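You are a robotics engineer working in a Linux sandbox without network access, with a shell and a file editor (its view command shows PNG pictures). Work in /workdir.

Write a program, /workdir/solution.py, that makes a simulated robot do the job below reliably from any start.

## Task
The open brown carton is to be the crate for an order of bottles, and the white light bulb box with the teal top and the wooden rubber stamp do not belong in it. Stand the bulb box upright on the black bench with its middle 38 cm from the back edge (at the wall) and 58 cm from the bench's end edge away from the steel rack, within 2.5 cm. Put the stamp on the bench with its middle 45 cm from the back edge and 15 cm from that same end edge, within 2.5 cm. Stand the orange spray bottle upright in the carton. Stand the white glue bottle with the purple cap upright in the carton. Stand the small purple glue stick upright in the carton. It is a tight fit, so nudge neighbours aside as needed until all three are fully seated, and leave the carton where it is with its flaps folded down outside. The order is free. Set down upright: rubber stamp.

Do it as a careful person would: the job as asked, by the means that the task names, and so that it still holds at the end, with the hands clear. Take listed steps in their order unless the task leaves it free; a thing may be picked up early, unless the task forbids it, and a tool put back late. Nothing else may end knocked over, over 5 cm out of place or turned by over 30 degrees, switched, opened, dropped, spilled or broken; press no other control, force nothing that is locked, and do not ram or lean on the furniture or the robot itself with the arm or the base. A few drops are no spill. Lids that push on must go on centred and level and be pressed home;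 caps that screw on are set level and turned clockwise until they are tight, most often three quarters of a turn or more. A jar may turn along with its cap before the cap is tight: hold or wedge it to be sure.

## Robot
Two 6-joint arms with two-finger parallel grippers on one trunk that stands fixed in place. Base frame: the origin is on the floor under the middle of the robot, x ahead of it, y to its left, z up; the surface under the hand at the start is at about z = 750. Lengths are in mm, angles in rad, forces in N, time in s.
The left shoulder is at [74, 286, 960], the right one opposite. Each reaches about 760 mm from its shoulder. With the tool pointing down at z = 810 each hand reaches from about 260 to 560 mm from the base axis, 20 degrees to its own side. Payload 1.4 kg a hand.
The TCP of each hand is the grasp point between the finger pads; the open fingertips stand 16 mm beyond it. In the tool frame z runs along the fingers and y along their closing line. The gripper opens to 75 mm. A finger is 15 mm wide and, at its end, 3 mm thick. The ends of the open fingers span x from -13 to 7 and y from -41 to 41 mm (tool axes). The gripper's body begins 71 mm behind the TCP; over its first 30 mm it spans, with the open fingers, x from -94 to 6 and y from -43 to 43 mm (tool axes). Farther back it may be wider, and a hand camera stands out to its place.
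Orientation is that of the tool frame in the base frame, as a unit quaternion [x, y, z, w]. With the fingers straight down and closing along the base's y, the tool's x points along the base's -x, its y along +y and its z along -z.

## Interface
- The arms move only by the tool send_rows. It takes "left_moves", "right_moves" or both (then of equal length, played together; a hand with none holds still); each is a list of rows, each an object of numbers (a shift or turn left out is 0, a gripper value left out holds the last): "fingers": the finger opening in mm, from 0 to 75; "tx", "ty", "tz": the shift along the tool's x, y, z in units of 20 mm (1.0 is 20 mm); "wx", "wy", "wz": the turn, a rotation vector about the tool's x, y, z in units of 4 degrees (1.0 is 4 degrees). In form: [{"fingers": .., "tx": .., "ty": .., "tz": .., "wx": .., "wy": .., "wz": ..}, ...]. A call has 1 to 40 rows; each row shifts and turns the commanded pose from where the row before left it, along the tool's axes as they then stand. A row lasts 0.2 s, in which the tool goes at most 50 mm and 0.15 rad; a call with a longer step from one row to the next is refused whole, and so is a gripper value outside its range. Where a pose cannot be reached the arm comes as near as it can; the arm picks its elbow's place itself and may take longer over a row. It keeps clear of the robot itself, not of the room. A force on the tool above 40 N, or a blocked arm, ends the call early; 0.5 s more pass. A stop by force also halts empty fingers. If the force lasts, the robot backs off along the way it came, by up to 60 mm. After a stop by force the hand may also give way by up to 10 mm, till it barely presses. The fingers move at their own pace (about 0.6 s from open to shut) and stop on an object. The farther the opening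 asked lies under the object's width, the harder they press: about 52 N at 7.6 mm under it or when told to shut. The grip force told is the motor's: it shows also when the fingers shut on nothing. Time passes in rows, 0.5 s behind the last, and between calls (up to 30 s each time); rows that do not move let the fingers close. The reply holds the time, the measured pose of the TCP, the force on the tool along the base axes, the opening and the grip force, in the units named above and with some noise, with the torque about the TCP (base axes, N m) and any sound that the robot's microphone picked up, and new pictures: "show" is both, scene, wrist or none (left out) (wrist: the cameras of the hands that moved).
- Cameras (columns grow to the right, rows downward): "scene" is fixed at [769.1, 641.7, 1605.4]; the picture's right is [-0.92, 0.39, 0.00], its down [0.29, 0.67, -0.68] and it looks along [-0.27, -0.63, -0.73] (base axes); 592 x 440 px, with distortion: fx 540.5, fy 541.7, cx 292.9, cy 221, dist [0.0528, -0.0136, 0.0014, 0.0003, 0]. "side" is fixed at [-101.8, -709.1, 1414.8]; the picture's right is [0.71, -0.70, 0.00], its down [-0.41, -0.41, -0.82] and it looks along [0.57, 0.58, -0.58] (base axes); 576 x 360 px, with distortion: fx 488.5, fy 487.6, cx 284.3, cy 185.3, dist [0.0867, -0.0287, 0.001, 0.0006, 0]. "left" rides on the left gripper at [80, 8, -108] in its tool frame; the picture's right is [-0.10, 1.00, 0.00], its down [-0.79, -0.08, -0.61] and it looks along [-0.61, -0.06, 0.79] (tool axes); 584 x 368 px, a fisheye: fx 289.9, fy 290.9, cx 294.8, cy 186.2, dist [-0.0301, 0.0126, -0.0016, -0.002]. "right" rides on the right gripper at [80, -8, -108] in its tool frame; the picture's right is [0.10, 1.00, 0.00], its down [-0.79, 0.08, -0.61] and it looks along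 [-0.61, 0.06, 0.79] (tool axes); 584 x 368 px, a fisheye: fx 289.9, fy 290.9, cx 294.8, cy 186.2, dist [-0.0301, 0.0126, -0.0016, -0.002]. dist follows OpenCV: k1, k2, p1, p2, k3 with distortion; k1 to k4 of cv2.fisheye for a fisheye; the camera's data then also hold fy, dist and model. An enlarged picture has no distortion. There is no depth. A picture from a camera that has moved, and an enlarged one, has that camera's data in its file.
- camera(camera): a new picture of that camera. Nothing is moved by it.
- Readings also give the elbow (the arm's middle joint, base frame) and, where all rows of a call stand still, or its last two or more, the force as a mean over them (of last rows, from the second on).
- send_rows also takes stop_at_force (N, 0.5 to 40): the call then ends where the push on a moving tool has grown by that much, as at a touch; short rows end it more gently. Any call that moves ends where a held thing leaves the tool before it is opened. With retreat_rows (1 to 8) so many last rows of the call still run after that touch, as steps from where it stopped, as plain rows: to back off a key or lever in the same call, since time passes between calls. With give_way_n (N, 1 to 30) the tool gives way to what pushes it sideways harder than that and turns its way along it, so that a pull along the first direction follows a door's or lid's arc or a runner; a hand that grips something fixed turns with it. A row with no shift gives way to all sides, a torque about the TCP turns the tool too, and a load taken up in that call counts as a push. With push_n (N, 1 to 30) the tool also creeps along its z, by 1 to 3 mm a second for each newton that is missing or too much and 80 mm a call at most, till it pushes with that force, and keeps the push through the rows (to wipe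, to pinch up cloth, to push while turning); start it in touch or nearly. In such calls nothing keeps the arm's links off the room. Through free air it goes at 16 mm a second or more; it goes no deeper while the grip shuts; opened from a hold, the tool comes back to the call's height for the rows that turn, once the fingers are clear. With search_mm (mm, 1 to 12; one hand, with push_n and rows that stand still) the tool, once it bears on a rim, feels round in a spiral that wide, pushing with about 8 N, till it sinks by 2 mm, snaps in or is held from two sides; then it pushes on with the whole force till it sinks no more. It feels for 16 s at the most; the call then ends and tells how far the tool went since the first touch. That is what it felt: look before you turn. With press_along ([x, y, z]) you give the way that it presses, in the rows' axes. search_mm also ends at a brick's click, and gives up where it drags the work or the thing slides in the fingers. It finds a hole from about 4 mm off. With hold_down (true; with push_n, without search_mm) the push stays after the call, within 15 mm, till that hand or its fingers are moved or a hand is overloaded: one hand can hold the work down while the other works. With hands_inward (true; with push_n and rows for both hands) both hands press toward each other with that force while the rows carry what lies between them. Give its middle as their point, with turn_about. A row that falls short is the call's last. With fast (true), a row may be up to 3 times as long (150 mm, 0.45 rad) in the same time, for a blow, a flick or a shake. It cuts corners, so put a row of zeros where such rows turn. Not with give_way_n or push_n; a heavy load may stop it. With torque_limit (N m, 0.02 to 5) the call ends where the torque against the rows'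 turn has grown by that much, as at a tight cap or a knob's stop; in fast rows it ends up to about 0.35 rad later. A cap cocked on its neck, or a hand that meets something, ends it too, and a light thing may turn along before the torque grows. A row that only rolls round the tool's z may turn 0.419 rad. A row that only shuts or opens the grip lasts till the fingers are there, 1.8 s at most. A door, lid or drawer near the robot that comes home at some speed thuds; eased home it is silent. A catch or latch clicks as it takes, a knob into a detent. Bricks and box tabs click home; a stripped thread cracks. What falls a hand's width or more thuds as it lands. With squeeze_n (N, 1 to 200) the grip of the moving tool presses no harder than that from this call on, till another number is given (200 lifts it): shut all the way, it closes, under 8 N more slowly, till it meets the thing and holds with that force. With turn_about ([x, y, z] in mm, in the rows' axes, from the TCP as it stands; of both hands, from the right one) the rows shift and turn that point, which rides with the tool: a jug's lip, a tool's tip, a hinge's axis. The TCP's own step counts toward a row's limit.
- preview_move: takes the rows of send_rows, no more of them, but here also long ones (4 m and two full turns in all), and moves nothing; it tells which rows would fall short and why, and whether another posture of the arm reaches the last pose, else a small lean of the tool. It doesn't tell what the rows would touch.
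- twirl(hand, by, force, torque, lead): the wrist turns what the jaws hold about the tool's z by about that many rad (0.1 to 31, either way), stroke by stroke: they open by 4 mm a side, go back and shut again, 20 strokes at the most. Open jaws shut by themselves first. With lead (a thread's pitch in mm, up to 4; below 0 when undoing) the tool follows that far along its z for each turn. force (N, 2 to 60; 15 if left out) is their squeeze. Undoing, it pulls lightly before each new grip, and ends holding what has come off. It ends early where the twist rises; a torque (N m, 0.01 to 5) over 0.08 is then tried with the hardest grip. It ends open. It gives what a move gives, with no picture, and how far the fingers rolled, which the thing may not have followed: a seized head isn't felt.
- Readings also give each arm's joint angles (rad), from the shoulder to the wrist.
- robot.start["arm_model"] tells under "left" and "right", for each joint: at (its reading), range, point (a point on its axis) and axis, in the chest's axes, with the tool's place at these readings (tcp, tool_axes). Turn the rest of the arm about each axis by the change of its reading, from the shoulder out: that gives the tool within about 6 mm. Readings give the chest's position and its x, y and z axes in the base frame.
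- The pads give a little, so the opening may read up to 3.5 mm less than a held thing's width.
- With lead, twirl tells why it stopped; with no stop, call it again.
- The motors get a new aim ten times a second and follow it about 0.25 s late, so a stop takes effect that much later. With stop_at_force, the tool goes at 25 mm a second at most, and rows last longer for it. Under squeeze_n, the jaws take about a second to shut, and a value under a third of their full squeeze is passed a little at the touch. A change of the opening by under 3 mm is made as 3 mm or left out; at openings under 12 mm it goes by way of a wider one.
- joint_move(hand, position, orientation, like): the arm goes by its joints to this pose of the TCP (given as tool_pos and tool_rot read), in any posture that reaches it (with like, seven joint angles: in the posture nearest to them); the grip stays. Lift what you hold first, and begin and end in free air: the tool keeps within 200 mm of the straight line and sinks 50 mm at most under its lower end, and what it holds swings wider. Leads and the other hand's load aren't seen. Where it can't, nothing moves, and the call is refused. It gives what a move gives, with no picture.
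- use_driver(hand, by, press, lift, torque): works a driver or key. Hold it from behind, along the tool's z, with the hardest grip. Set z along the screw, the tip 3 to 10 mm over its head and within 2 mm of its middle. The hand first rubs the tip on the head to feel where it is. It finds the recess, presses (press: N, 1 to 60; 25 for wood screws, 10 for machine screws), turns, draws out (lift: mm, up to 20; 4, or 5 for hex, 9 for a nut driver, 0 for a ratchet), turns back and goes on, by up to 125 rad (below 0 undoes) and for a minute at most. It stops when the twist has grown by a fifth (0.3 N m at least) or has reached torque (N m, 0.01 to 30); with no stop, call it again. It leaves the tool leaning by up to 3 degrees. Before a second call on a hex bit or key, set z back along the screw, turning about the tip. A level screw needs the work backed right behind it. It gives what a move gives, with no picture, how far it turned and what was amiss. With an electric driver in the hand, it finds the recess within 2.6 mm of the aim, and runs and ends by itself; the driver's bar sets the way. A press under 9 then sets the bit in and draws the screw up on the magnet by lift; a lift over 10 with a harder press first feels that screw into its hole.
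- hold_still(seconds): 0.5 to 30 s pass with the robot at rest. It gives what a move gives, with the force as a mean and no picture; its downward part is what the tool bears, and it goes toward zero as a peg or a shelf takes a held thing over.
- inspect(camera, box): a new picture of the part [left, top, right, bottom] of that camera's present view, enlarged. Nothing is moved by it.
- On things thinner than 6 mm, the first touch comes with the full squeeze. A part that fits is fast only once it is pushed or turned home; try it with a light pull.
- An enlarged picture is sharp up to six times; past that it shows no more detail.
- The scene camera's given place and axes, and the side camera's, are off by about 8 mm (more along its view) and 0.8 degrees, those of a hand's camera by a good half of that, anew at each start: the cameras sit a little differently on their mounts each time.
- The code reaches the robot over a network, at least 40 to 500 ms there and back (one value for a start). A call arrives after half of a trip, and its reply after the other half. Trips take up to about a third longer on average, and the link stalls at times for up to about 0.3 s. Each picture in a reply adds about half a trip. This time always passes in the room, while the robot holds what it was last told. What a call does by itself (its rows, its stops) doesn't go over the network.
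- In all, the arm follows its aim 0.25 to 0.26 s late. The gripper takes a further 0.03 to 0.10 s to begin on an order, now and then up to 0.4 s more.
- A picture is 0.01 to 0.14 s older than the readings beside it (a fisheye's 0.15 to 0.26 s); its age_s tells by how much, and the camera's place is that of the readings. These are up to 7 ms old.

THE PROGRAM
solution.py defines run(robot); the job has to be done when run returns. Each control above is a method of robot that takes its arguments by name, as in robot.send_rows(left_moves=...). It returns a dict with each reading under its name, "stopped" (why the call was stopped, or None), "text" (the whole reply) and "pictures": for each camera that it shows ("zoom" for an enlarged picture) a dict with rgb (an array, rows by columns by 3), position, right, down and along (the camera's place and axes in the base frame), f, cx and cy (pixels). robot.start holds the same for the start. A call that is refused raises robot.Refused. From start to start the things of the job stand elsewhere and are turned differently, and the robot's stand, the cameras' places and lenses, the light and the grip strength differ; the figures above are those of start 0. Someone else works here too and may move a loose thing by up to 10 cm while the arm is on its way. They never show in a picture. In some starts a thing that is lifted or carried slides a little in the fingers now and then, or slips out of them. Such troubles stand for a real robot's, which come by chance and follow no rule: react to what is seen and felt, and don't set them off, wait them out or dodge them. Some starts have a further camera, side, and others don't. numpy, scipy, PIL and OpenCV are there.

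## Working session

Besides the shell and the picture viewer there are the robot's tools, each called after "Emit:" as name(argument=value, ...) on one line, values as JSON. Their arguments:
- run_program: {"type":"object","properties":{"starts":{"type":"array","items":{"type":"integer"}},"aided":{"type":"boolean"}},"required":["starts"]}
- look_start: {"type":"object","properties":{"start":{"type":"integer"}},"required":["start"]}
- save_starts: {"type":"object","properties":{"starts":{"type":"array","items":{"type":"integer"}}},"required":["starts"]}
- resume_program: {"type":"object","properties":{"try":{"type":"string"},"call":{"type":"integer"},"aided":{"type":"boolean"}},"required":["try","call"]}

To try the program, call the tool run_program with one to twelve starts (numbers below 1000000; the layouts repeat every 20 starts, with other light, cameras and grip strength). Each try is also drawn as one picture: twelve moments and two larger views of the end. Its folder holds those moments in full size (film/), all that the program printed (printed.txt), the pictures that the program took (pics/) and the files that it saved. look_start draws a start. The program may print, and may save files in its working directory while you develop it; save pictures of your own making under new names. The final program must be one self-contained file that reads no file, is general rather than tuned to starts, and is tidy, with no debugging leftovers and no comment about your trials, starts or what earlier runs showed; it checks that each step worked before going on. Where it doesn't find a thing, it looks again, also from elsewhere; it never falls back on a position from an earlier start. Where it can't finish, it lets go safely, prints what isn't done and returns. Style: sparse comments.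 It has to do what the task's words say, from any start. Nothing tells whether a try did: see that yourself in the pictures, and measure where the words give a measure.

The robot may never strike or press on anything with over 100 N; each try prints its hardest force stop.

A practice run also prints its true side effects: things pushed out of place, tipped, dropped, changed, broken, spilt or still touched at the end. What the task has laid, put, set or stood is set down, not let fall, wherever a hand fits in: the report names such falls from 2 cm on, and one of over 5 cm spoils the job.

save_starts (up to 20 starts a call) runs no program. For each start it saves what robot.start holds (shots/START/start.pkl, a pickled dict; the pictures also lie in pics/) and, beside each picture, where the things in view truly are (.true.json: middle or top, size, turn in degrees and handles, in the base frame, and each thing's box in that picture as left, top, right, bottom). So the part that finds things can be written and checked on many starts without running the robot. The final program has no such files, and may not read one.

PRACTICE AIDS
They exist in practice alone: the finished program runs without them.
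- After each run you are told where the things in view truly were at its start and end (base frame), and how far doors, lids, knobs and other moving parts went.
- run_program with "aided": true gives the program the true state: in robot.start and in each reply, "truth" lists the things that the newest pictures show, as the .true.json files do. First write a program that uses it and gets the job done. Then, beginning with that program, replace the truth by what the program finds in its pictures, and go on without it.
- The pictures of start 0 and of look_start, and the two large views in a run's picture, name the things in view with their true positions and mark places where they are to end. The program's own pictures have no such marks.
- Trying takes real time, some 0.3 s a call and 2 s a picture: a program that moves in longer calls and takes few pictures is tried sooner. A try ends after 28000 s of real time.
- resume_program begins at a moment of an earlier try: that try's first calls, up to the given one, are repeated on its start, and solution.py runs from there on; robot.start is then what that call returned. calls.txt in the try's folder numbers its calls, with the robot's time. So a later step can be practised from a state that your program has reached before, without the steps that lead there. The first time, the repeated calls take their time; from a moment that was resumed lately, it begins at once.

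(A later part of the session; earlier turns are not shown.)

```bash
cd /workdir; ls -la . parts dev runs; wc -l parts/*
```

```text
.:
total 44
drwxr-xr-x  8 agent agent 4096 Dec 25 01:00 .
drwxr-xr-x 22 root  root  4096 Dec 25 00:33 ..
drwxr-xr-x  2 agent agent 4096 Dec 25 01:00 dev
drwxr-xr-x  2 agent agent 4096 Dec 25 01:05 parts
drwxr-xr-x  2 agent agent 4096 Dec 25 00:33 pics
drwxr-xr-x 10 agent agent 4096 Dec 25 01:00 runs
drwxr-xr-x 22 agent agent 4096 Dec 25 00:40 shots
-rw-r--r--  1 agent agent 6312 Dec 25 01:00 solution.py
drwxr-xr-x  3 agent agent 4096 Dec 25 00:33 start0

dev:
total 68520
drwxr-xr-x 2 agent agent     4096 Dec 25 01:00 .
drwxr-xr-x 8 agent agent     4096 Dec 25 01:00 ..
-rw-r--r-- 1 agent agent     1944 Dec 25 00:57 armerr.py
-rw-r--r-- 1 agent agent     4550 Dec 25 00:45 base.py
-rw-r--r-- 1 agent agent      845 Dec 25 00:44 k0.py
-rw-r--r-- 1 agent agent      746 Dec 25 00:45 k1.py
-rw-r--r-- 1 agent agent  2588200 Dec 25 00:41 m1.png
-rw-r--r-- 1 agent agent  1724743 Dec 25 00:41 m2.png
-rw-r--r-- 1 agent agent      528 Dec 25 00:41 mont.py
-rw-r--r-- 1 agent agent     2035 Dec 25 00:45 p_collect.py
-rw-r--r-- 1 agent agent     1762 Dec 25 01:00 p_fric.py
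-rw-r--r-- 1 agent agent     1776 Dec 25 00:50 p_shape.py
-rw-r--r-- 1 agent agent     2252 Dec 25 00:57 shape.json
-rw-r--r-- 1 agent agent     6695 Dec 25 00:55 shapefit.py
-rw-r--r-- 1 agent agent      660 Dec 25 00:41 summ.py
-rw-r--r-- 1 agent agent  2706872 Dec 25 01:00 t.png
-rw-r--r-- 1 agent agent      641 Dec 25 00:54 t1.py
-rw-r--r-- 1 agent agent     1404 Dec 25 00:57 t2.py
-rw-r--r-- 1 agent agent     1170 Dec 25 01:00 t3.py
-rw-r--r-- 1 agent agent      652 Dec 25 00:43 tile.py
-rw-r--r-- 1 agent agent 63033429 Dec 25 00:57 views.pkl
-rw-r--r-- 1 agent agent     9492 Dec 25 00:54 vis0.py
-rw-r--r-- 1 agent agent      794 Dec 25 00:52 w2.py
-rw-r--r-- 1 agent agent      567 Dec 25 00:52 w3.py
-rw-r--r-- 1 agent agent     1617 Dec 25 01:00 warp.py

parts:
total 40
drwxr-xr-x 2 agent agent 4096 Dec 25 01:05 .
drwxr-xr-x 8 agent agent 4096 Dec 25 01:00 ..
-rw-r--r-- 1 agent agent 5083 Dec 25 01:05 1_geometry.py
-rw-r--r-- 1 agent agent 8307 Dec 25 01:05 2_shapes.py
-rw-r--r-- 1 agent agent 9295 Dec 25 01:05 3_vision.py

runs:
total 40
drwxr-xr-x 10 agent agent 4096 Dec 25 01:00 .
drwxr-xr-x  8 agent agent 4096 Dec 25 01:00 ..
drwxr-xr-x  4 agent agent 4096 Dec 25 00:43 002_start1
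drwxr-xr-x  4 agent agent 4096 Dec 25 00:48 003_start1
drwxr-xr-x  4 agent agent 4096 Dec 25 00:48 003_start4
drwxr-xr-x  4 agent agent 4096 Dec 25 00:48 003_start9
drwxr-xr-x  4 agent agent 4096 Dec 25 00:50 004_start13
drwxr-xr-x  4 agent agent 4096 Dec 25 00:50 004_start19
drwxr-xr-x  4 agent agent 4096 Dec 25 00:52 005_start19
drwxr-xr-x  4 agent agent 4096 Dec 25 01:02 006_start19
  144 parts/1_geometry.py
  178 parts/2_shapes.py
  190 parts/3_vision.py
  512 total
```

```bash
cd /workdir; cat parts/1_geometry.py parts/2_shapes.py
```

```text
"""Takes a bulb box and a stamp out of a carton and packs three bottles into it.

Outlines of simple solid models are fitted to the pictures. The same fit calibrates the
cameras and the arms, so that grips and paths can be planned against the models.
Lengths are in mm and angles in rad; poses are 4 x 4 matrices, or stacks of them.
"""
import itertools
from dataclasses import dataclass
from functools import lru_cache

import cv2
import numpy as np
from scipy.sparse.csgraph import dijkstra
from scipy.spatial import ConvexHull
from scipy.spatial.transform import Rotation
from scipy.special import expit

DEG = np.pi / 180
X, Y, Z = range(3)
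BENCH_Z = 750.0


class Trouble(Exception):
    """A step did not work; the job goes on from a new look at the bench."""


# ---------------------------------------------------------------- poses

def shift(x=0.0, y=0.0, z=0.0):
    offset = np.stack(np.broadcast_arrays(x, y, z), -1)
    pose = np.tile(np.eye(4), offset.shape[:-1] + (1, 1))
    pose[..., :3, 3] = offset
    return pose


def turn(axis, angle):
    i, j = (axis + 1) % 3, (axis + 2) % 3
    pose = np.tile(np.eye(4), np.shape(angle) + (1, 1))
    pose[..., i, i] = pose[..., j, j] = np.cos(angle)
    pose[..., j, i] = np.sin(angle)
    pose[..., i, j] = -np.sin(angle)
    return pose


def inverse(pose):
    return np.linalg.inv(pose)


def apply(pose, points):
    return points @ np.swapaxes(pose[..., :3, :3], -1, -2) + pose[..., None, :3, 3]


def nudge(pose, step):
    """Shifts a pose and turns it about its own origin, both in the outer axes."""
    step = np.asarray(step, float)
    spin = Rotation.from_rotvec(step[..., 3:].reshape(-1, 3)).as_matrix()
    spun = spin.reshape(step.shape[:-1] + (3, 3)) @ pose[..., :3, :3]
    moved = np.tile(np.eye(4), spun.shape[:-2] + (1, 1))
    moved[..., :3, :3] = spun
    moved[..., :3, 3] = pose[..., :3, 3] + step[..., :3]
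    return moved


def between(start, end):
    """The step for which nudge(start, step) is end."""
    spin = end[..., :3, :3] @ np.swapaxes(start[..., :3, :3], -1, -2)
    vector = Rotation.from_matrix(spin.reshape(-1, 3, 3)).as_rotvec()
    return np.concatenate([end[..., :3, 3] - start[..., :3, 3], vector.reshape(spin.shape[:-1])], -1)


def norm(vectors):
    return np.linalg.norm(vectors, axis=-1)


def unit(vectors):
    return vectors / norm(vectors)[..., None]


def lean(pose):
    return np.arccos(np.clip(pose[..., Z, Z], -1, 1))


def heading(pose):
    return np.arctan2(pose[..., Y, X], pose[..., X, X])


def combinations(*values):
    return [grid.ravel() for grid in np.meshgrid(*values, indexing="ij")]


def pointing(azimuth, tilt):
    """The tool with its fingers tilted from straight down toward an azimuth."""
    return turn(Z, azimuth) @ turn(Y, np.pi - np.asarray(tilt))


# ---------------------------------------------------------------- arm kinematics

SIDES = {"left": 1, "right": -1}
JOINT_LOW = np.array([-1.5, -1.535, 0.42, -1.535, 0.035, -2.059])
JOINT_HIGH = np.array([1.9, 2.059, 2.9, 1.535, 3.106, 2.059])
UPPER_ARM, FOREARM, WRIST_DROP = 264.0, (245.0, 60.0), 74.0
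WRIST_TO_TCP = np.array([44.0, 0.0, 166.3])


def arm_base(hand):
    return np.array([60.0, 300.0 * SIDES[hand], 960.0])


def link_poses(hand, joints):
    """Poses of the upper arm, the forearm, the wrist and the tool."""
    side = SIDES[hand]
    swing, shoulder, elbow, pitch, yaw, roll = np.moveaxis(joints, -1, 0)
    upper = shift(*arm_base(hand)) @ turn(Z, -side * swing) @ shift(20) @ turn(Y, shoulder)
    fore = upper @ shift(z=UPPER_ARM) @ turn(Y, elbow - np.pi / 2)
    wrist = fore @ shift(FOREARM[0], 0, FOREARM[1]) @ turn(Y, pitch - np.pi / 2)
    tool = (wrist @ shift(z=-WRIST_DROP) @ turn(X, side * (yaw - np.pi / 2)) @ turn(Z, side * roll)
            @ turn(Y, np.pi) @ shift(*WRIST_TO_TCP))
    return upper, fore, wrist, tool


def joints_for(hand, tool):
    """Joint angles with the elbow up; NaN where the pose is out of reach."""
    side = SIDES[hand]
    centre = tool[..., :3, 3] - tool[..., :3, :3] @ WRIST_TO_TCP - arm_base(hand)
    azimuth = np.arctan2(centre[..., Y], centre[..., X])
    local = turn(Z, -azimuth) @ tool @ turn(Y, np.pi)
    pitch = np.arctan2(local[..., X, Z], local[..., Z, Z])
    yaw = np.arcsin(np.clip(-local[..., Y, Z], -1, 1))
    roll = np.arctan2(local[..., Y, X], local[..., Y, Y])
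    out = norm(centre[..., :2]) - 20 + WRIST_DROP * np.sin(pitch)
    up = centre[..., Z] + WRIST_DROP * np.cos(pitch)
    fore = np.hypot(*FOREARM)
    cosine = (out ** 2 + up ** 2 - UPPER_ARM ** 2 - fore ** 2) / (2 * UPPER_ARM * fore)
    bend = np.arccos(np.where(abs(cosine) <= 1, cosine, np.nan))
    shoulder = np.arctan2(out, up) - np.arctan2(fore * np.sin(bend), UPPER_ARM + fore * np.cos(bend))
    elbow = bend + np.arctan2(FOREARM[1], FOREARM[0])
    return np.stack([-side * azimuth, shoulder, elbow, pitch - shoulder - elbow + np.pi,
                     np.pi / 2 + side * yaw, side * roll], -1)


def joint_room(joints):
    return np.nan_to_num(np.minimum(joints - JOINT_LOW, JOINT_HIGH - joints).min(-1), nan=-1.0)


# ---------------------------------------------------------------- solid models

CARD, ORANGE, WHITE, PURPLE, TEAL, WOOD, PLAIN, NOTHING = range(8)
FAR = 40.0


class Part:
    """A convex solid of one colour."""

    def __init__(self, colour, corners):
        corners = np.array(corners, float)
        hull = ConvexHull(corners)
        self.colour = colour
        self.corners = corners[hull.vertices]
        self.triangles = corners[hull.simplices]
        self.planes = np.unique(hull.equations.round(4), axis=0)
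        self.centre = (corners.min(0) + corners.max(0)) / 2
        self.radius = norm(corners - self.centre).max()

    def distance(self, points):
        planes = self.planes.astype(points.dtype)
        return (points @ planes[:, :3].T + planes[:, 3]).max(-1)


class Solid:
    """A union of convex parts."""

    CELL = 2.0

    def __init__(self, *parts):
        self.parts = parts
        self.corners = np.vstack([part.corners for part in parts])
        self.low, self.high = self.corners.min(0), self.corners.max(0)
        self.centre = (self.low + self.high) / 2
        self.field = None

    @lru_cache(maxsize=None)
    def skin(self, spacing):
        """Points all over the surface."""
        found = []
        for triangle in np.vstack([part.triangles for part in self.parts]):
            count = int(2 * norm(triangle - np.roll(triangle, 1, 0)).max() / spacing) + 1
            a, b = combinations(*[np.linspace(0, 1, count + 1)] * 2)
            found.append(np.stack([a, b, 1 - a - b], 1)[a + b < 1.001] @ triangle)
        points = np.vstack(found)
        points = points[np.min([part.distance(points) for part in self.parts], 0) > -0.5]
        points = points[np.argsort(-norm(points - self.centre), kind="stable")]
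        return points[np.unique((points // spacing).astype(int), axis=0, return_index=True)[1]]

    def distance(self, points):
        """Signed distance from the surface, up to FAR."""
        if len(self.parts) == 1 and len(self.parts[0].planes) <= 6:
            return np.minimum(self.parts[0].distance(points), FAR)
        if self.field is None:
            axes = [np.arange(a - FAR, b + FAR + self.CELL, self.CELL, dtype=np.float32)
                    for a, b in zip(self.low, self.high)]
            layers = np.stack(np.meshgrid(*axes, indexing="ij"), -1)
            self.field = np.minimum([np.min([part.distance(layer) for part in self.parts], 0)
                                     for layer in layers], FAR)
        cells = np.rint((points - self.low + FAR) / self.CELL).astype(np.int32)
        inside = ((cells >= 0) & (cells < self.field.shape)).all(-1)
        distance = np.full(inside.shape, FAR)
        distance[inside] = self.field[tuple(cells[inside].T)]
        return distance


def block(xs, ys, zs):
    return list(itertools.product(xs, ys, zs))


def ring(z, half_x, half_y=None, power=2.0):
    angle = np.arange(24) * 15 * DEG
    cos, sin = np.cos(angle), np.sin(angle)
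    scale = (abs(cos) ** power + abs(sin) ** power) ** (-1 / power)
    return np.stack([half_x * cos * scale, (half_y or half_x) * sin * scale, np.full(24, z)], 1)


def loft(*rings):
    return np.vstack([ring(*sizes) for sizes in rings])


def slab(half_y, *outline):
    return [(x, y, z) for x, z in outline for y in (-half_y, half_y)]


def carton_parts():
    yield Part(CARD, block((-87.5, 87.5), (-52.5, 52.5), (0, 3)))
    for s in (-1, 1):
        yield Part(CARD, block((-87.5, 87.5), (49.5 * s, 52.7 * s), (0, 121.5)))
        yield Part(CARD, block((84.5 * s, 87.6 * s), (-52.5, 52.5), (0, 118.5)))
        yield Part(CARD, [(x, y * s, z) for x in (-86, 86)
                          for y, z in ((50.6, 120.8), (53.1, 121.3), (63.4, 71.5), (65.9, 72))])
        yield Part(CARD, [(x * s, y, z) for y in (-48.2, 48.2)
                          for x, z in ((85.4, 118), (87.9, 118.4), (98.4, 68), (100.9, 68.6))])


KNOB_Z, KNOB_RADIUS = 61.0, 16.5
SOLIDS = {
    "carton": Solid(*carton_parts()),
    "box": Solid(Part(WHITE, block((-30.2, 30.2), (-30.2, 30.2), (0, 109.5))),
                 Part(TEAL, block((-27.5, 27.5), (-27.5, 27.5), (108, 109.8)))),
    "stamp": Solid(Part(WOOD, loft(*[(KNOB_Z + KNOB_RADIUS * np.sin(a), KNOB_RADIUS * np.cos(a))
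                                     for a in np.array([-60, -35, -10, 15, 40, 60, 80]) * DEG])),
                   Part(WOOD, loft((24, 8), (50, 7))),
                   Part(WOOD, block((-31, 31), (-16, 16), (4, 24))),
                   Part(PLAIN, block((-30, 30), (-15, 15), (0, 4)))),
    "stick": Solid(Part(WHITE, loft((0, 12.3), (59, 12.3))),
                   Part(PURPLE, loft((59, 12.5), (94.3, 12.5), (96.5, 9.8)))),
    "glue": Solid(Part(WHITE, loft((0, 30.5, 19.3, 2.7), (5, 33.2, 21.2, 2.7), (95.5, 33.2, 21.2, 2.7),
                                   (106.5, 27.3, 18, 2.5), (133, 10))),
                  Part(PURPLE, loft((132.8, 14.6), (147.6, 14.6))),
                  Part(PURPLE, loft((147.6, 8), (174.5, 3.4)))),
    "spray": Solid(Part(ORANGE, loft((0, 37, 23, 2.6), (4, 41.1, 26.2, 2.6), (79, 41.1, 26.2, 2.6),
                                     (95, 35.3, 22.2, 2.4), (138, 13.5))),
                   Part(ORANGE, loft((135, 13.5), (164, 13.5))),
                   Part(ORANGE, loft((162.7, 16.4), (180, 16.4))),
                   Part(ORANGE, loft((180, 10.7), (198, 10.7))),
                   Part(WHITE, slab(11.6, (-44.4, 205), (-44.4, 221.5), (-41, 224), (17.5, 223),
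                                    (30.4, 215.6), (33, 207.6), (14.4, 193.5), (-10, 193.5))),
                   Part(WHITE, slab(11.6, (14.4, 193.5), (33, 207.6), (39, 185), (33.2, 181.4))),
                   Part(ORANGE, block((-57.3, -44.4), (-7.5, 7.5), (206.4, 221.4))),
                   Part(ORANGE, slab(6.2, (-39.5, 202), (-30.7, 200), (-39.3, 177), (-46.6, 175))),
                   Part(ORANGE, slab(6.2, (-39.3, 177), (-46.6, 175), (-43.5, 155.7), (-38.6, 155.7)))),
}
CARTON_INSIDE = np.array([84.5, 49.5])
CARTON_FLOOR, CARTON_RIM = 3.2, 121.5


@dataclass
class Thing:
    label: str
    colour: int
    mass: float
    balance_z: float
    squeeze: float
    rests: tuple


ON_SIDE = tuple(turn(X, a * DEG) for a in (90, -90))
THINGS = {
    "carton": Thing("carton", CARD, 0.0, 60, 0, ()),
    "box": Thing("bulb box", TEAL, 0.05, 55, 25, ON_SIDE[:1]),
    "stamp": Thing("rubber stamp", WOOD, 0.05, 30, 40, ON_SIDE[:1]),
    "stick": Thing("glue stick", PURPLE, 0.03, 48, 30, ON_SIDE[:1]),
    "glue": Thing("glue bottle", PURPLE, 0.28, 60, 200, ON_SIDE[:1]),
    "spray": Thing("spray bottle", ORANGE, 0.55, 70, 200, ON_SIDE),
}


def finger_parts(side):
    def part(*levels):
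        return Part(PLAIN, [(x, side * y, z) for z, slanted, rib, straight, thick in levels
                            for x, y in ((slanted, 0), (slanted, 3.5), (rib, thick),
                                         (straight, thick), (straight, 0))])
    tip, pad, middle, root = (16, -7, -5, 5, 3.5), (-14, -29, -20, 8, 7.5), (-40, -50, -25, 10, 19), \
        (-56, -76, -60, 12, 23)
    return (part(tip, pad), part(pad, middle), part(middle, root),
            Part(PLAIN, block((-100, 12), (0, 23 * side), (-56, -70))))


FINGERS = {side: Solid(*finger_parts(side)) for side in (-1, 1)}
PALM = Solid(Part(PLAIN, block((-94, 6), (-43, 43), (-66, -101))),
             Part(PLAIN, block((-96, -70), (-16, 16), (-101, -122))),
             Part(PLAIN, loft((-101, 31), (-200, 31)) - [44, 0, 0]))
HAND_CAMERA = Solid(Part(PLAIN, block((-15, 80), (-13, 13), (-113, -126))),
                    Part(PLAIN, slab(20, (71, -116), (87, -100), (104, -117), (87, -134))))
LINKS = (Solid(Part(PLAIN, block((-42, 42), (-42, 42), (-45, 300)))),
         Solid(Part(PLAIN, slab(40, (-42, -35), (-42, 50), (0, 98), (280, 98), (280, 25), (35, -35)))),
         Solid(Part(PLAIN, slab(36, (-35, 35), (35, 35), (100, -40), (100, -106), (30, -106), (-35, -35)))))
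TRUNK = (Solid(Part(PLAIN, block((-80, 160), (-450, 450), (800, 853)))),
         Solid(Part(PLAIN, block((-115, -5), (-55, 55), (850, 1900)))))

# The bench's frame: the origin is the corner between the back edge and the free end edge.
BENCH_DEPTH = 800.0
RACK = Solid(Part(PLAIN, block((-350, 0), (-1500, -790), (0, 1000))))
WALL = Solid(Part(PLAIN, block((0, 100), (-2000, 1000), (0, 1500))))
```

```bash
cd /workdir; cat parts/3_vision.py; cat dev/base.py
```

```text
# ---------------------------------------------------------------- pictures

def grey_gains(rgb):
    """Channel gains that make the picture's commonest near-grey neutral."""
    pixels = cv2.blur(rgb, (5, 5)).astype(np.float32)[::3, ::3].reshape(-1, 3)
    logs = np.log(pixels[(pixels.mean(1) > 20) & (pixels.max(1) < 245)] + 2)
    logs -= logs.mean(1, keepdims=True)
    cast = np.zeros(3)
    for radius in (0.25, 0.15, 0.08, 0.05, 0.05):
        near = norm(logs - cast) < radius
        if near.sum() > 20:
            cast = logs[near].mean(0)
    return np.exp(-cast).astype(np.float32)


def tints(pixels):
    logs = np.log(pixels + 6)
    return logs[..., 0] - logs[..., 1], logs[..., 1] - logs[..., 2], pixels.mean(-1)


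def likeness(pixels, colour):
    """How well pixels agree with a model colour, from 0 to 1."""
    red, yellow, light = tints(pixels)
    if colour == CARD:
        return (expit((red - 0.08) / 0.03) * expit((0.55 - red) / 0.06)
                * expit((yellow - 0.15) / 0.05) * expit((1.0 - yellow) / 0.15))
    if colour == ORANGE:
        return expit((red - 0.2) / 0.04) * expit((yellow - 0.7) / 0.15) * expit((light - 35) / 6)
    if colour == WHITE:
        return expit((0.3 - np.hypot(red, yellow)) / 0.05) * expit((light - 55) / 12)
    if colour == PURPLE:
        return expit((red - 0.12) / 0.05) * expit((-yellow - 0.3) / 0.07)
    if colour == TEAL:
        return expit((-red - 0.25) / 0.05)
    return expit((red - 0.3) / 0.04) * expit((yellow - 0.15) / 0.05)


def cast_rays(bodies, rays):
    """Depth, colour and body of the first hit; the bodies are (solid, pose in the camera)."""
    depth = np.full(len(rays), np.inf)
    colour, owner = np.full(len(rays), NOTHING), np.full(len(rays), -1)
    for index, (solid, pose) in enumerate(bodies):
        eye, local = inverse(pose)[:3, 3], rays @ pose[:3, :3]
        for part in solid.parts:
            offset = part.centre - eye
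            near = np.nonzero(offset @ offset - (local @ offset) ** 2 < part.radius ** 2)[0]
            if not len(near):
                continue
            slope = local[near] @ part.planes[:, :3].T + 1e-12
            reach = -(part.planes[:, :3] @ eye + part.planes[:, 3]) / slope
            enter = np.where(slope < 0, reach, -np.inf).max(1)
            hit = (enter < np.where(slope > 0, reach, np.inf).min(1)) & (enter > 0) & (enter < depth[near])
            near = near[hit]
            depth[near], colour[near], owner[near] = enter[hit], part.colour, index
    return depth, colour, owner


@dataclass
class Outline:
    """Points on a body's visible outline: in its own frame, and in the picture."""
    points: np.ndarray
    pixels: np.ndarray
    normals: np.ndarray
    depth: np.ndarray
    colour: np.ndarray

    def __len__(self):
        return len(self.depth)

    def __getitem__(self, keep):
        return Outline(*[field[keep] for field in vars(self).values()])


class View:
    """One picture, with the arms' readings at that time."""

    def __init__(self, camera, picture, gains, joints, openings):
        self.camera, self.joints, self.openings = camera, joints, openings
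        self.image = picture["rgb"].astype(np.float32) * gains
        self.size = np.array(self.image.shape[1::-1])
        self.focal = np.array([picture["f"], picture.get("fy", picture["f"])])
        self.middle = np.array([picture["cx"], picture["cy"]])
        self.lens, self.dist = picture.get("model"), picture.get("dist")
        self.wobble = np.zeros(6)

    def distort(self, flat):
        square = (flat ** 2).sum(-1, keepdims=True)
        if self.lens == "fisheye":
            return flat * np.polyval([*self.dist[::-1], 1], square)
        if self.lens == "radial":
            k1, k2, p1, p2, k3 = self.dist
            square = np.minimum(square, 1.0)
            return (flat * (np.polyval([k3, k2, k1, 1], square) + 2 * (flat @ [p2, p1])[..., None])
                    + square * [p2, p1])
        return flat

    def project(self, points):
        if self.lens == "fisheye":
            off = norm(points[..., :2]) + 1e-9
            flat = points[..., :2] * (np.minimum(np.arctan2(off, points[..., Z]), 1.5) / off)[..., None]
        else:
            flat = points[..., :2] / np.maximum(points[..., Z:], 1e-3)
        return self.distort(flat) * self.focal + self.middle

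    def rays(self, pixels):
        flat = wanted = (pixels - self.middle) / self.focal
        for _ in range(4):
            flat = flat + wanted - self.distort(flat)
        if self.lens == "fisheye":
            angle = norm(flat)[:, None] + 1e-9
            return np.hstack([flat * np.sin(angle) / angle, np.cos(angle)])
        return unit(np.hstack([flat, np.ones((len(flat), 1))]))

    def shows(self, pixels):
        inside = ((pixels > 4) & (pixels < self.size - 5)).all(-1)
        return inside & (norm(pixels - self.middle) < self.focal[0]) if self.lens == "fisheye" else inside

    def sample(self, pixels, image=None):
        return cv2.remap(self.image if image is None else image, pixels.astype(np.float32), None,
                         cv2.INTER_LINEAR, borderMode=cv2.BORDER_REPLICATE)

    def silhouette(self, part, pose, spacing):
        corners = apply(pose, part.corners)
        ahead = unit(corners.mean(0))
        if ahead[Z] < 0.2 or (corners @ ahead).min() < 10:
            return None
        right = unit(np.cross([0, 1, 0], ahead))
        flat = corners @ np.stack([right, np.cross(ahead, right)], 1) / (corners @ ahead)[:, None]
        loop = cv2.convexHull((1000 * flat).astype(np.float32), returnPoints=False)[:, 0]
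        loop = np.append(loop, loop[0])
        run = np.append(0, np.cumsum(norm(np.diff(unit(corners[loop]), axis=0)))) * self.focal[0]
        marks = np.arange(spacing / 2, run[-1], spacing)
        edge = np.searchsorted(run, marks) - 1
        along = np.diff(part.corners[loop], axis=0)[edge]
        points = part.corners[loop[edge]] + along * ((marks - run[edge]) / np.diff(run)[edge])[:, None]
        seen = apply(pose, points)
        pixels = self.project(seen)
        tangent = self.project(apply(pose, points + 0.01 * along)) - pixels + 1e-12
        return points, pixels, unit(tangent[:, ::-1] * [1, -1]), norm(seen), np.full(len(seen), part.colour)

    def outline(self, bodies, index):
        """Where that body's colours end in this picture, if the bodies lie as given."""
        solid, pose = bodies[index]
        extent = norm(solid.high - solid.low) * self.focal[0] / norm(apply(pose, solid.centre[None])[0])
        pieces = [self.silhouette(part, pose, np.clip(extent / 40, 2, 9))
                  for part in solid.parts if part.colour != PLAIN]
        pieces = [piece for piece in pieces if piece is not None]
        if not pieces:
            return []
        line = Outline(*[np.concatenate(field) for field in zip(*pieces)])
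        line = line[self.shows(line.pixels)]
        if not len(line):
            return []
        probes = line.pixels + np.array([-1.2, 1.2, 4.0])[:, None, None] * line.normals
        depth, colour, owner = [a.reshape(3, -1) for a in cast_rays(bodies, self.rays(probes.reshape(-1, 2)))]
        own = (owner[0] == index) & (colour[0] == line.colour) & (depth[0] > line.depth - 40)
        behind = (depth[1:] > line.depth - 6).all(0) | ((owner[1] == index) & (line.colour != WHITE))
        return line[own & behind & (colour[1] != line.colour)]

    def edges(self, line, spread):
        """How far along each normal the colour truly ends, and the evidence for it."""
        reach = np.ceil(min(2.2 * np.max(spread), 45)) + 2
        steps = np.arange(-reach, reach + 0.1, 0.5)
        probes = line.pixels[:, None] + steps[:, None] * line.normals[:, None]
        across = line.normals[:, None, ::-1] * [1, -1]
        profile = sum(self.sample(probes + k * across) for k in (-1, 0, 1)) / 3
        alike = np.zeros(profile.shape[:2])
        for colour in np.unique(line.colour):
            alike[line.colour == colour] = likeness(profile[line.colour == colour], colour)
        drop = profile[:, 2:-6] - profile[:, 6:-2]
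        contrast, steps = norm(drop), steps[4:-4]
        by_light = np.isin(line.colour, (WHITE, WOOD))[:, None]
        darker = np.where((line.colour == WOOD)[:, None], contrast, drop.mean(-1))
        ends = np.maximum(1 - alike[:, 8:], by_light * expit((darker - 12) / 4))
        evidence = alike[:, :-8] * ends * contrast / (contrast + 20)
        best = (evidence * np.exp(-0.2 * (steps / np.reshape(spread, (-1, 1))) ** 2)).argmax(1)
        rows = np.arange(len(line))
        window = np.clip(best[:, None] + np.arange(-2, 3), 1, len(steps) - 2)
        peak = window[rows, contrast[rows[:, None], window].argmax(1)]
        before, at, after = (contrast[rows, peak + k] for k in (-1, 0, 1))
        fine = np.clip(0.5 * (before - after) / np.minimum(before - 2 * at + after, -1e-6), -1, 1)
        return steps[peak] + 0.5 * fine, np.clip(evidence[rows, best] / 0.35, 0, 1)

    def patches(self, colour):
        """Middles and areas of the patches of a colour."""
        mask = (likeness(cv2.blur(self.image, (3, 3)), colour) > 0.5).astype(np.uint8)
        _, _, stats, middles = cv2.connectedComponentsWithStats(mask)
        return middles[1:], stats[1:, cv2.CC_STAT_AREA]


import numpy as np, cv2, pickle
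from scipy.spatial.transform import Rotation as Rot
SIDE={'left':1,'right':-1}
LO=np.array([-2.58309,-1.53589,0.03491,-1.53589,0.03491,-2.05949]); HI=np.array([3.01942,2.05949,3.05433,1.53589,3.10669,2.05949])
def rv(v): return Rot.from_rotvec(v).as_matrix()
def rx(a): return rv([a,0,0])
def ry(a): return rv([0,a,0])
def rz(a): return rv([0,0,a])
DOWN=np.diag([-1.,1,-1])
def fk(h,q,full=False):
    s=SIDE[h]
    R=rz(-s*q[0]); p0=np.array([60,300*s,960.]); p1=p0+R@[20,0,0]
    R=R@ry(q[1]); p2=p1+R@[0,0,264]
    R=R@ry(q[2]-np.pi/2); p3=p2+R@[245,0,60]
    R=R@ry(q[3]-np.pi/2); p4=p3+R@[0,0,-74]
    R=R@rx(s*(q[4]-np.pi/2))@rz(s*q[5])@DOWN
    p=p4+R@[44,0,166.3]
    return (p,R,[p1,p2,p3,p4]) if full else (p,R)
def ik(h,p,R):
    s=SIDE[h]
    W=p-R@[44,0,166.3]-[60,300*s,960]
    az=np.arctan2(W[1],W[0]); M=rz(-az)@R@DOWN
    th=np.arctan2(M[0,2],M[2,2]); a=np.arcsin(np.clip(-M[1,2],-1,1)); b=np.arctan2(M[1,0],M[1,1])
    x=np.hypot(W[0],W[1])-20+74*np.sin(th); z=W[2]+74*np.cos(th)
    L2=np.hypot(245,60); d=np.hypot(x,z); c=(d*d-264**2-L2**2)/(2*264*L2)
    if abs(c)>1: return None
    e=np.arccos(c); q2=np.arctan2(x,z)-np.arctan2(L2*np.sin(e),264+L2*np.cos(e)); q3=e+np.arctan2(60,245)
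    q=np.array([-s*az,q2,q3,th-q2-q3+np.pi,np.pi/2+s*a,s*b])
    return q
def margin(q): return -9 if q is None else min((q-LO).min(),(HI-q).min())
def orient(az,tilt,roll=0):
    return rz(np.radians(az))@ry(-np.radians(tilt))@rz(np.radians(roll))@DOWN
def project(c,P):
    X=(np.atleast_2d(P)-c['position'])@np.array([c['right'],c['down'],c['along']]).T
    m=c.get('model'); f=c['f']; fy=c.get('fy',f)
    if m=='fisheye':
        r=np.hypot(X[:,0],X[:,1])+1e-9; t=np.arctan2(r,X[:,2]); k=c['dist']
        td=t*(1+k[0]*t**2+k[1]*t**4+k[2]*t**6+k[3]*t**8); x=X[:,0]/r*td; y=X[:,1]/r*td
    else:
        x=X[:,0]/X[:,2]; y=X[:,1]/X[:,2]
        if m=='radial':
            k1,k2,p1,p2,k3=c['dist']; r2=x*x+y*y; g=1+k1*r2+k2*r2**2+k3*r2**3
            x,y=x*g+2*p1*x*y+p2*(r2+2*x*x), y*g+p1*(r2+2*y*y)+2*p2*x*y
    return np.stack([f*x+c['cx'],fy*y+c['cy']],1)
def q6(r,h): return np.delete(np.array(r[h+'_joint angles']),2)
def pose(r,h): return np.array(r[h+'_tool_pos']),Rot.from_quat(r[h+'_tool_rot']).as_matrix()
def jm(robot,h,p,R):
    q=ik(h,np.array(p,float),R)
    return robot.joint_move(hand=h,position=[float(a) for a in p],orientation=[float(a) for a in Rot.from_matrix(R).as_quat()],like=[float(a) for a in np.insert(q,2,0)])
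def zoom_at(robot,cam,pic,P,pad=12):
    uv=project(pic,P); H,W=pic['rgb'].shape[:2]
    lo=np.maximum(uv.min(0)-pad,0); hi=np.minimum(uv.max(0)+pad,[W,H])
    if (hi-lo).min()<20: return None
    return robot.inspect(camera=cam,box=[int(lo[0]),int(lo[1]),int(hi[0]),int(hi[1])])
def boxpts(c,s):
    return np.array([[c[0]+a*s[0]/2,c[1]+b*s[1]/2,c[2]+d*s[2]/2] for a in(-1,1) for b in(-1,1) for d in(-1,1)])
class Arm:
    def __init__(s,robot,h):
        s.robot=robot;s.h=h;s.p,s.R=pose(robot.start,h);s.last=robot.start
    def rows(s,poses):
        out=[];p,R=s.p,s.R
        for p2,R2 in poses:
            t=R.T@(p2-p)/20; w=np.degrees(Rot.from_matrix(R.T@R2).as_rotvec())/4
            out.append(dict(zip(('tx','ty','tz','wx','wy','wz'),map(float,[*t,*w]))));p,R=p2,R2
        return out
    def line(s,p,R,step=30,astep=0.12):
        p=np.array(p,float); w=Rot.from_matrix(s.R.T@R).as_rotvec()
        n=int(max(1,np.ceil(np.linalg.norm(p-s.p)/step),np.ceil(np.linalg.norm(w)/astep)))
        return [(s.p+(p-s.p)*k/n,s.R@rv(w*k/n)) for k in range(1,n+1)]
    def play(s,poses,fingers=None,**kw):
        for i in range(0,len(poses),38):
            part=poses[i:i+38]; rows=s.rows(part)
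            if fingers is not None: rows[0]['fingers']=fingers
            r=s.robot.send_rows(**{s.h+'_moves':rows+[{}]},**kw); s.p,s.R=part[-1]; s.last=r
            if r['stopped'] or 'out of reach' in r['text']:
                print('STOP',r['stopped'],[l for l in r['text'].split('\n') if 'reach' in l]); s.p,s.R=pose(r,s.h); break
        return r
    def move(s,p,R=None,step=30,**kw):
        return s.play(s.line(p,s.R if R is None else R,step),**kw)
    def jmove(s,p,R,**kw):
        q0=ik(s.h,s.p,s.R);q1=ik(s.h,np.array(p,float),R)
        assert margin(q1)>0,(p,q1)
        P=[fk(s.h,q0+(q1-q0)*k/50) for k in range(51)]
        d=max(max(np.linalg.norm(a[0]-b[0])/35,Rot.from_matrix(a[1].T@b[1]).magnitude()/0.13) for a,b in zip(P,P[1:]))
        n=int(max(1,np.ceil(d*50)))
        return s.play([fk(s.h,q0+(q1-q0)*k/n) for k in range(1,n+1)],**kw)
```

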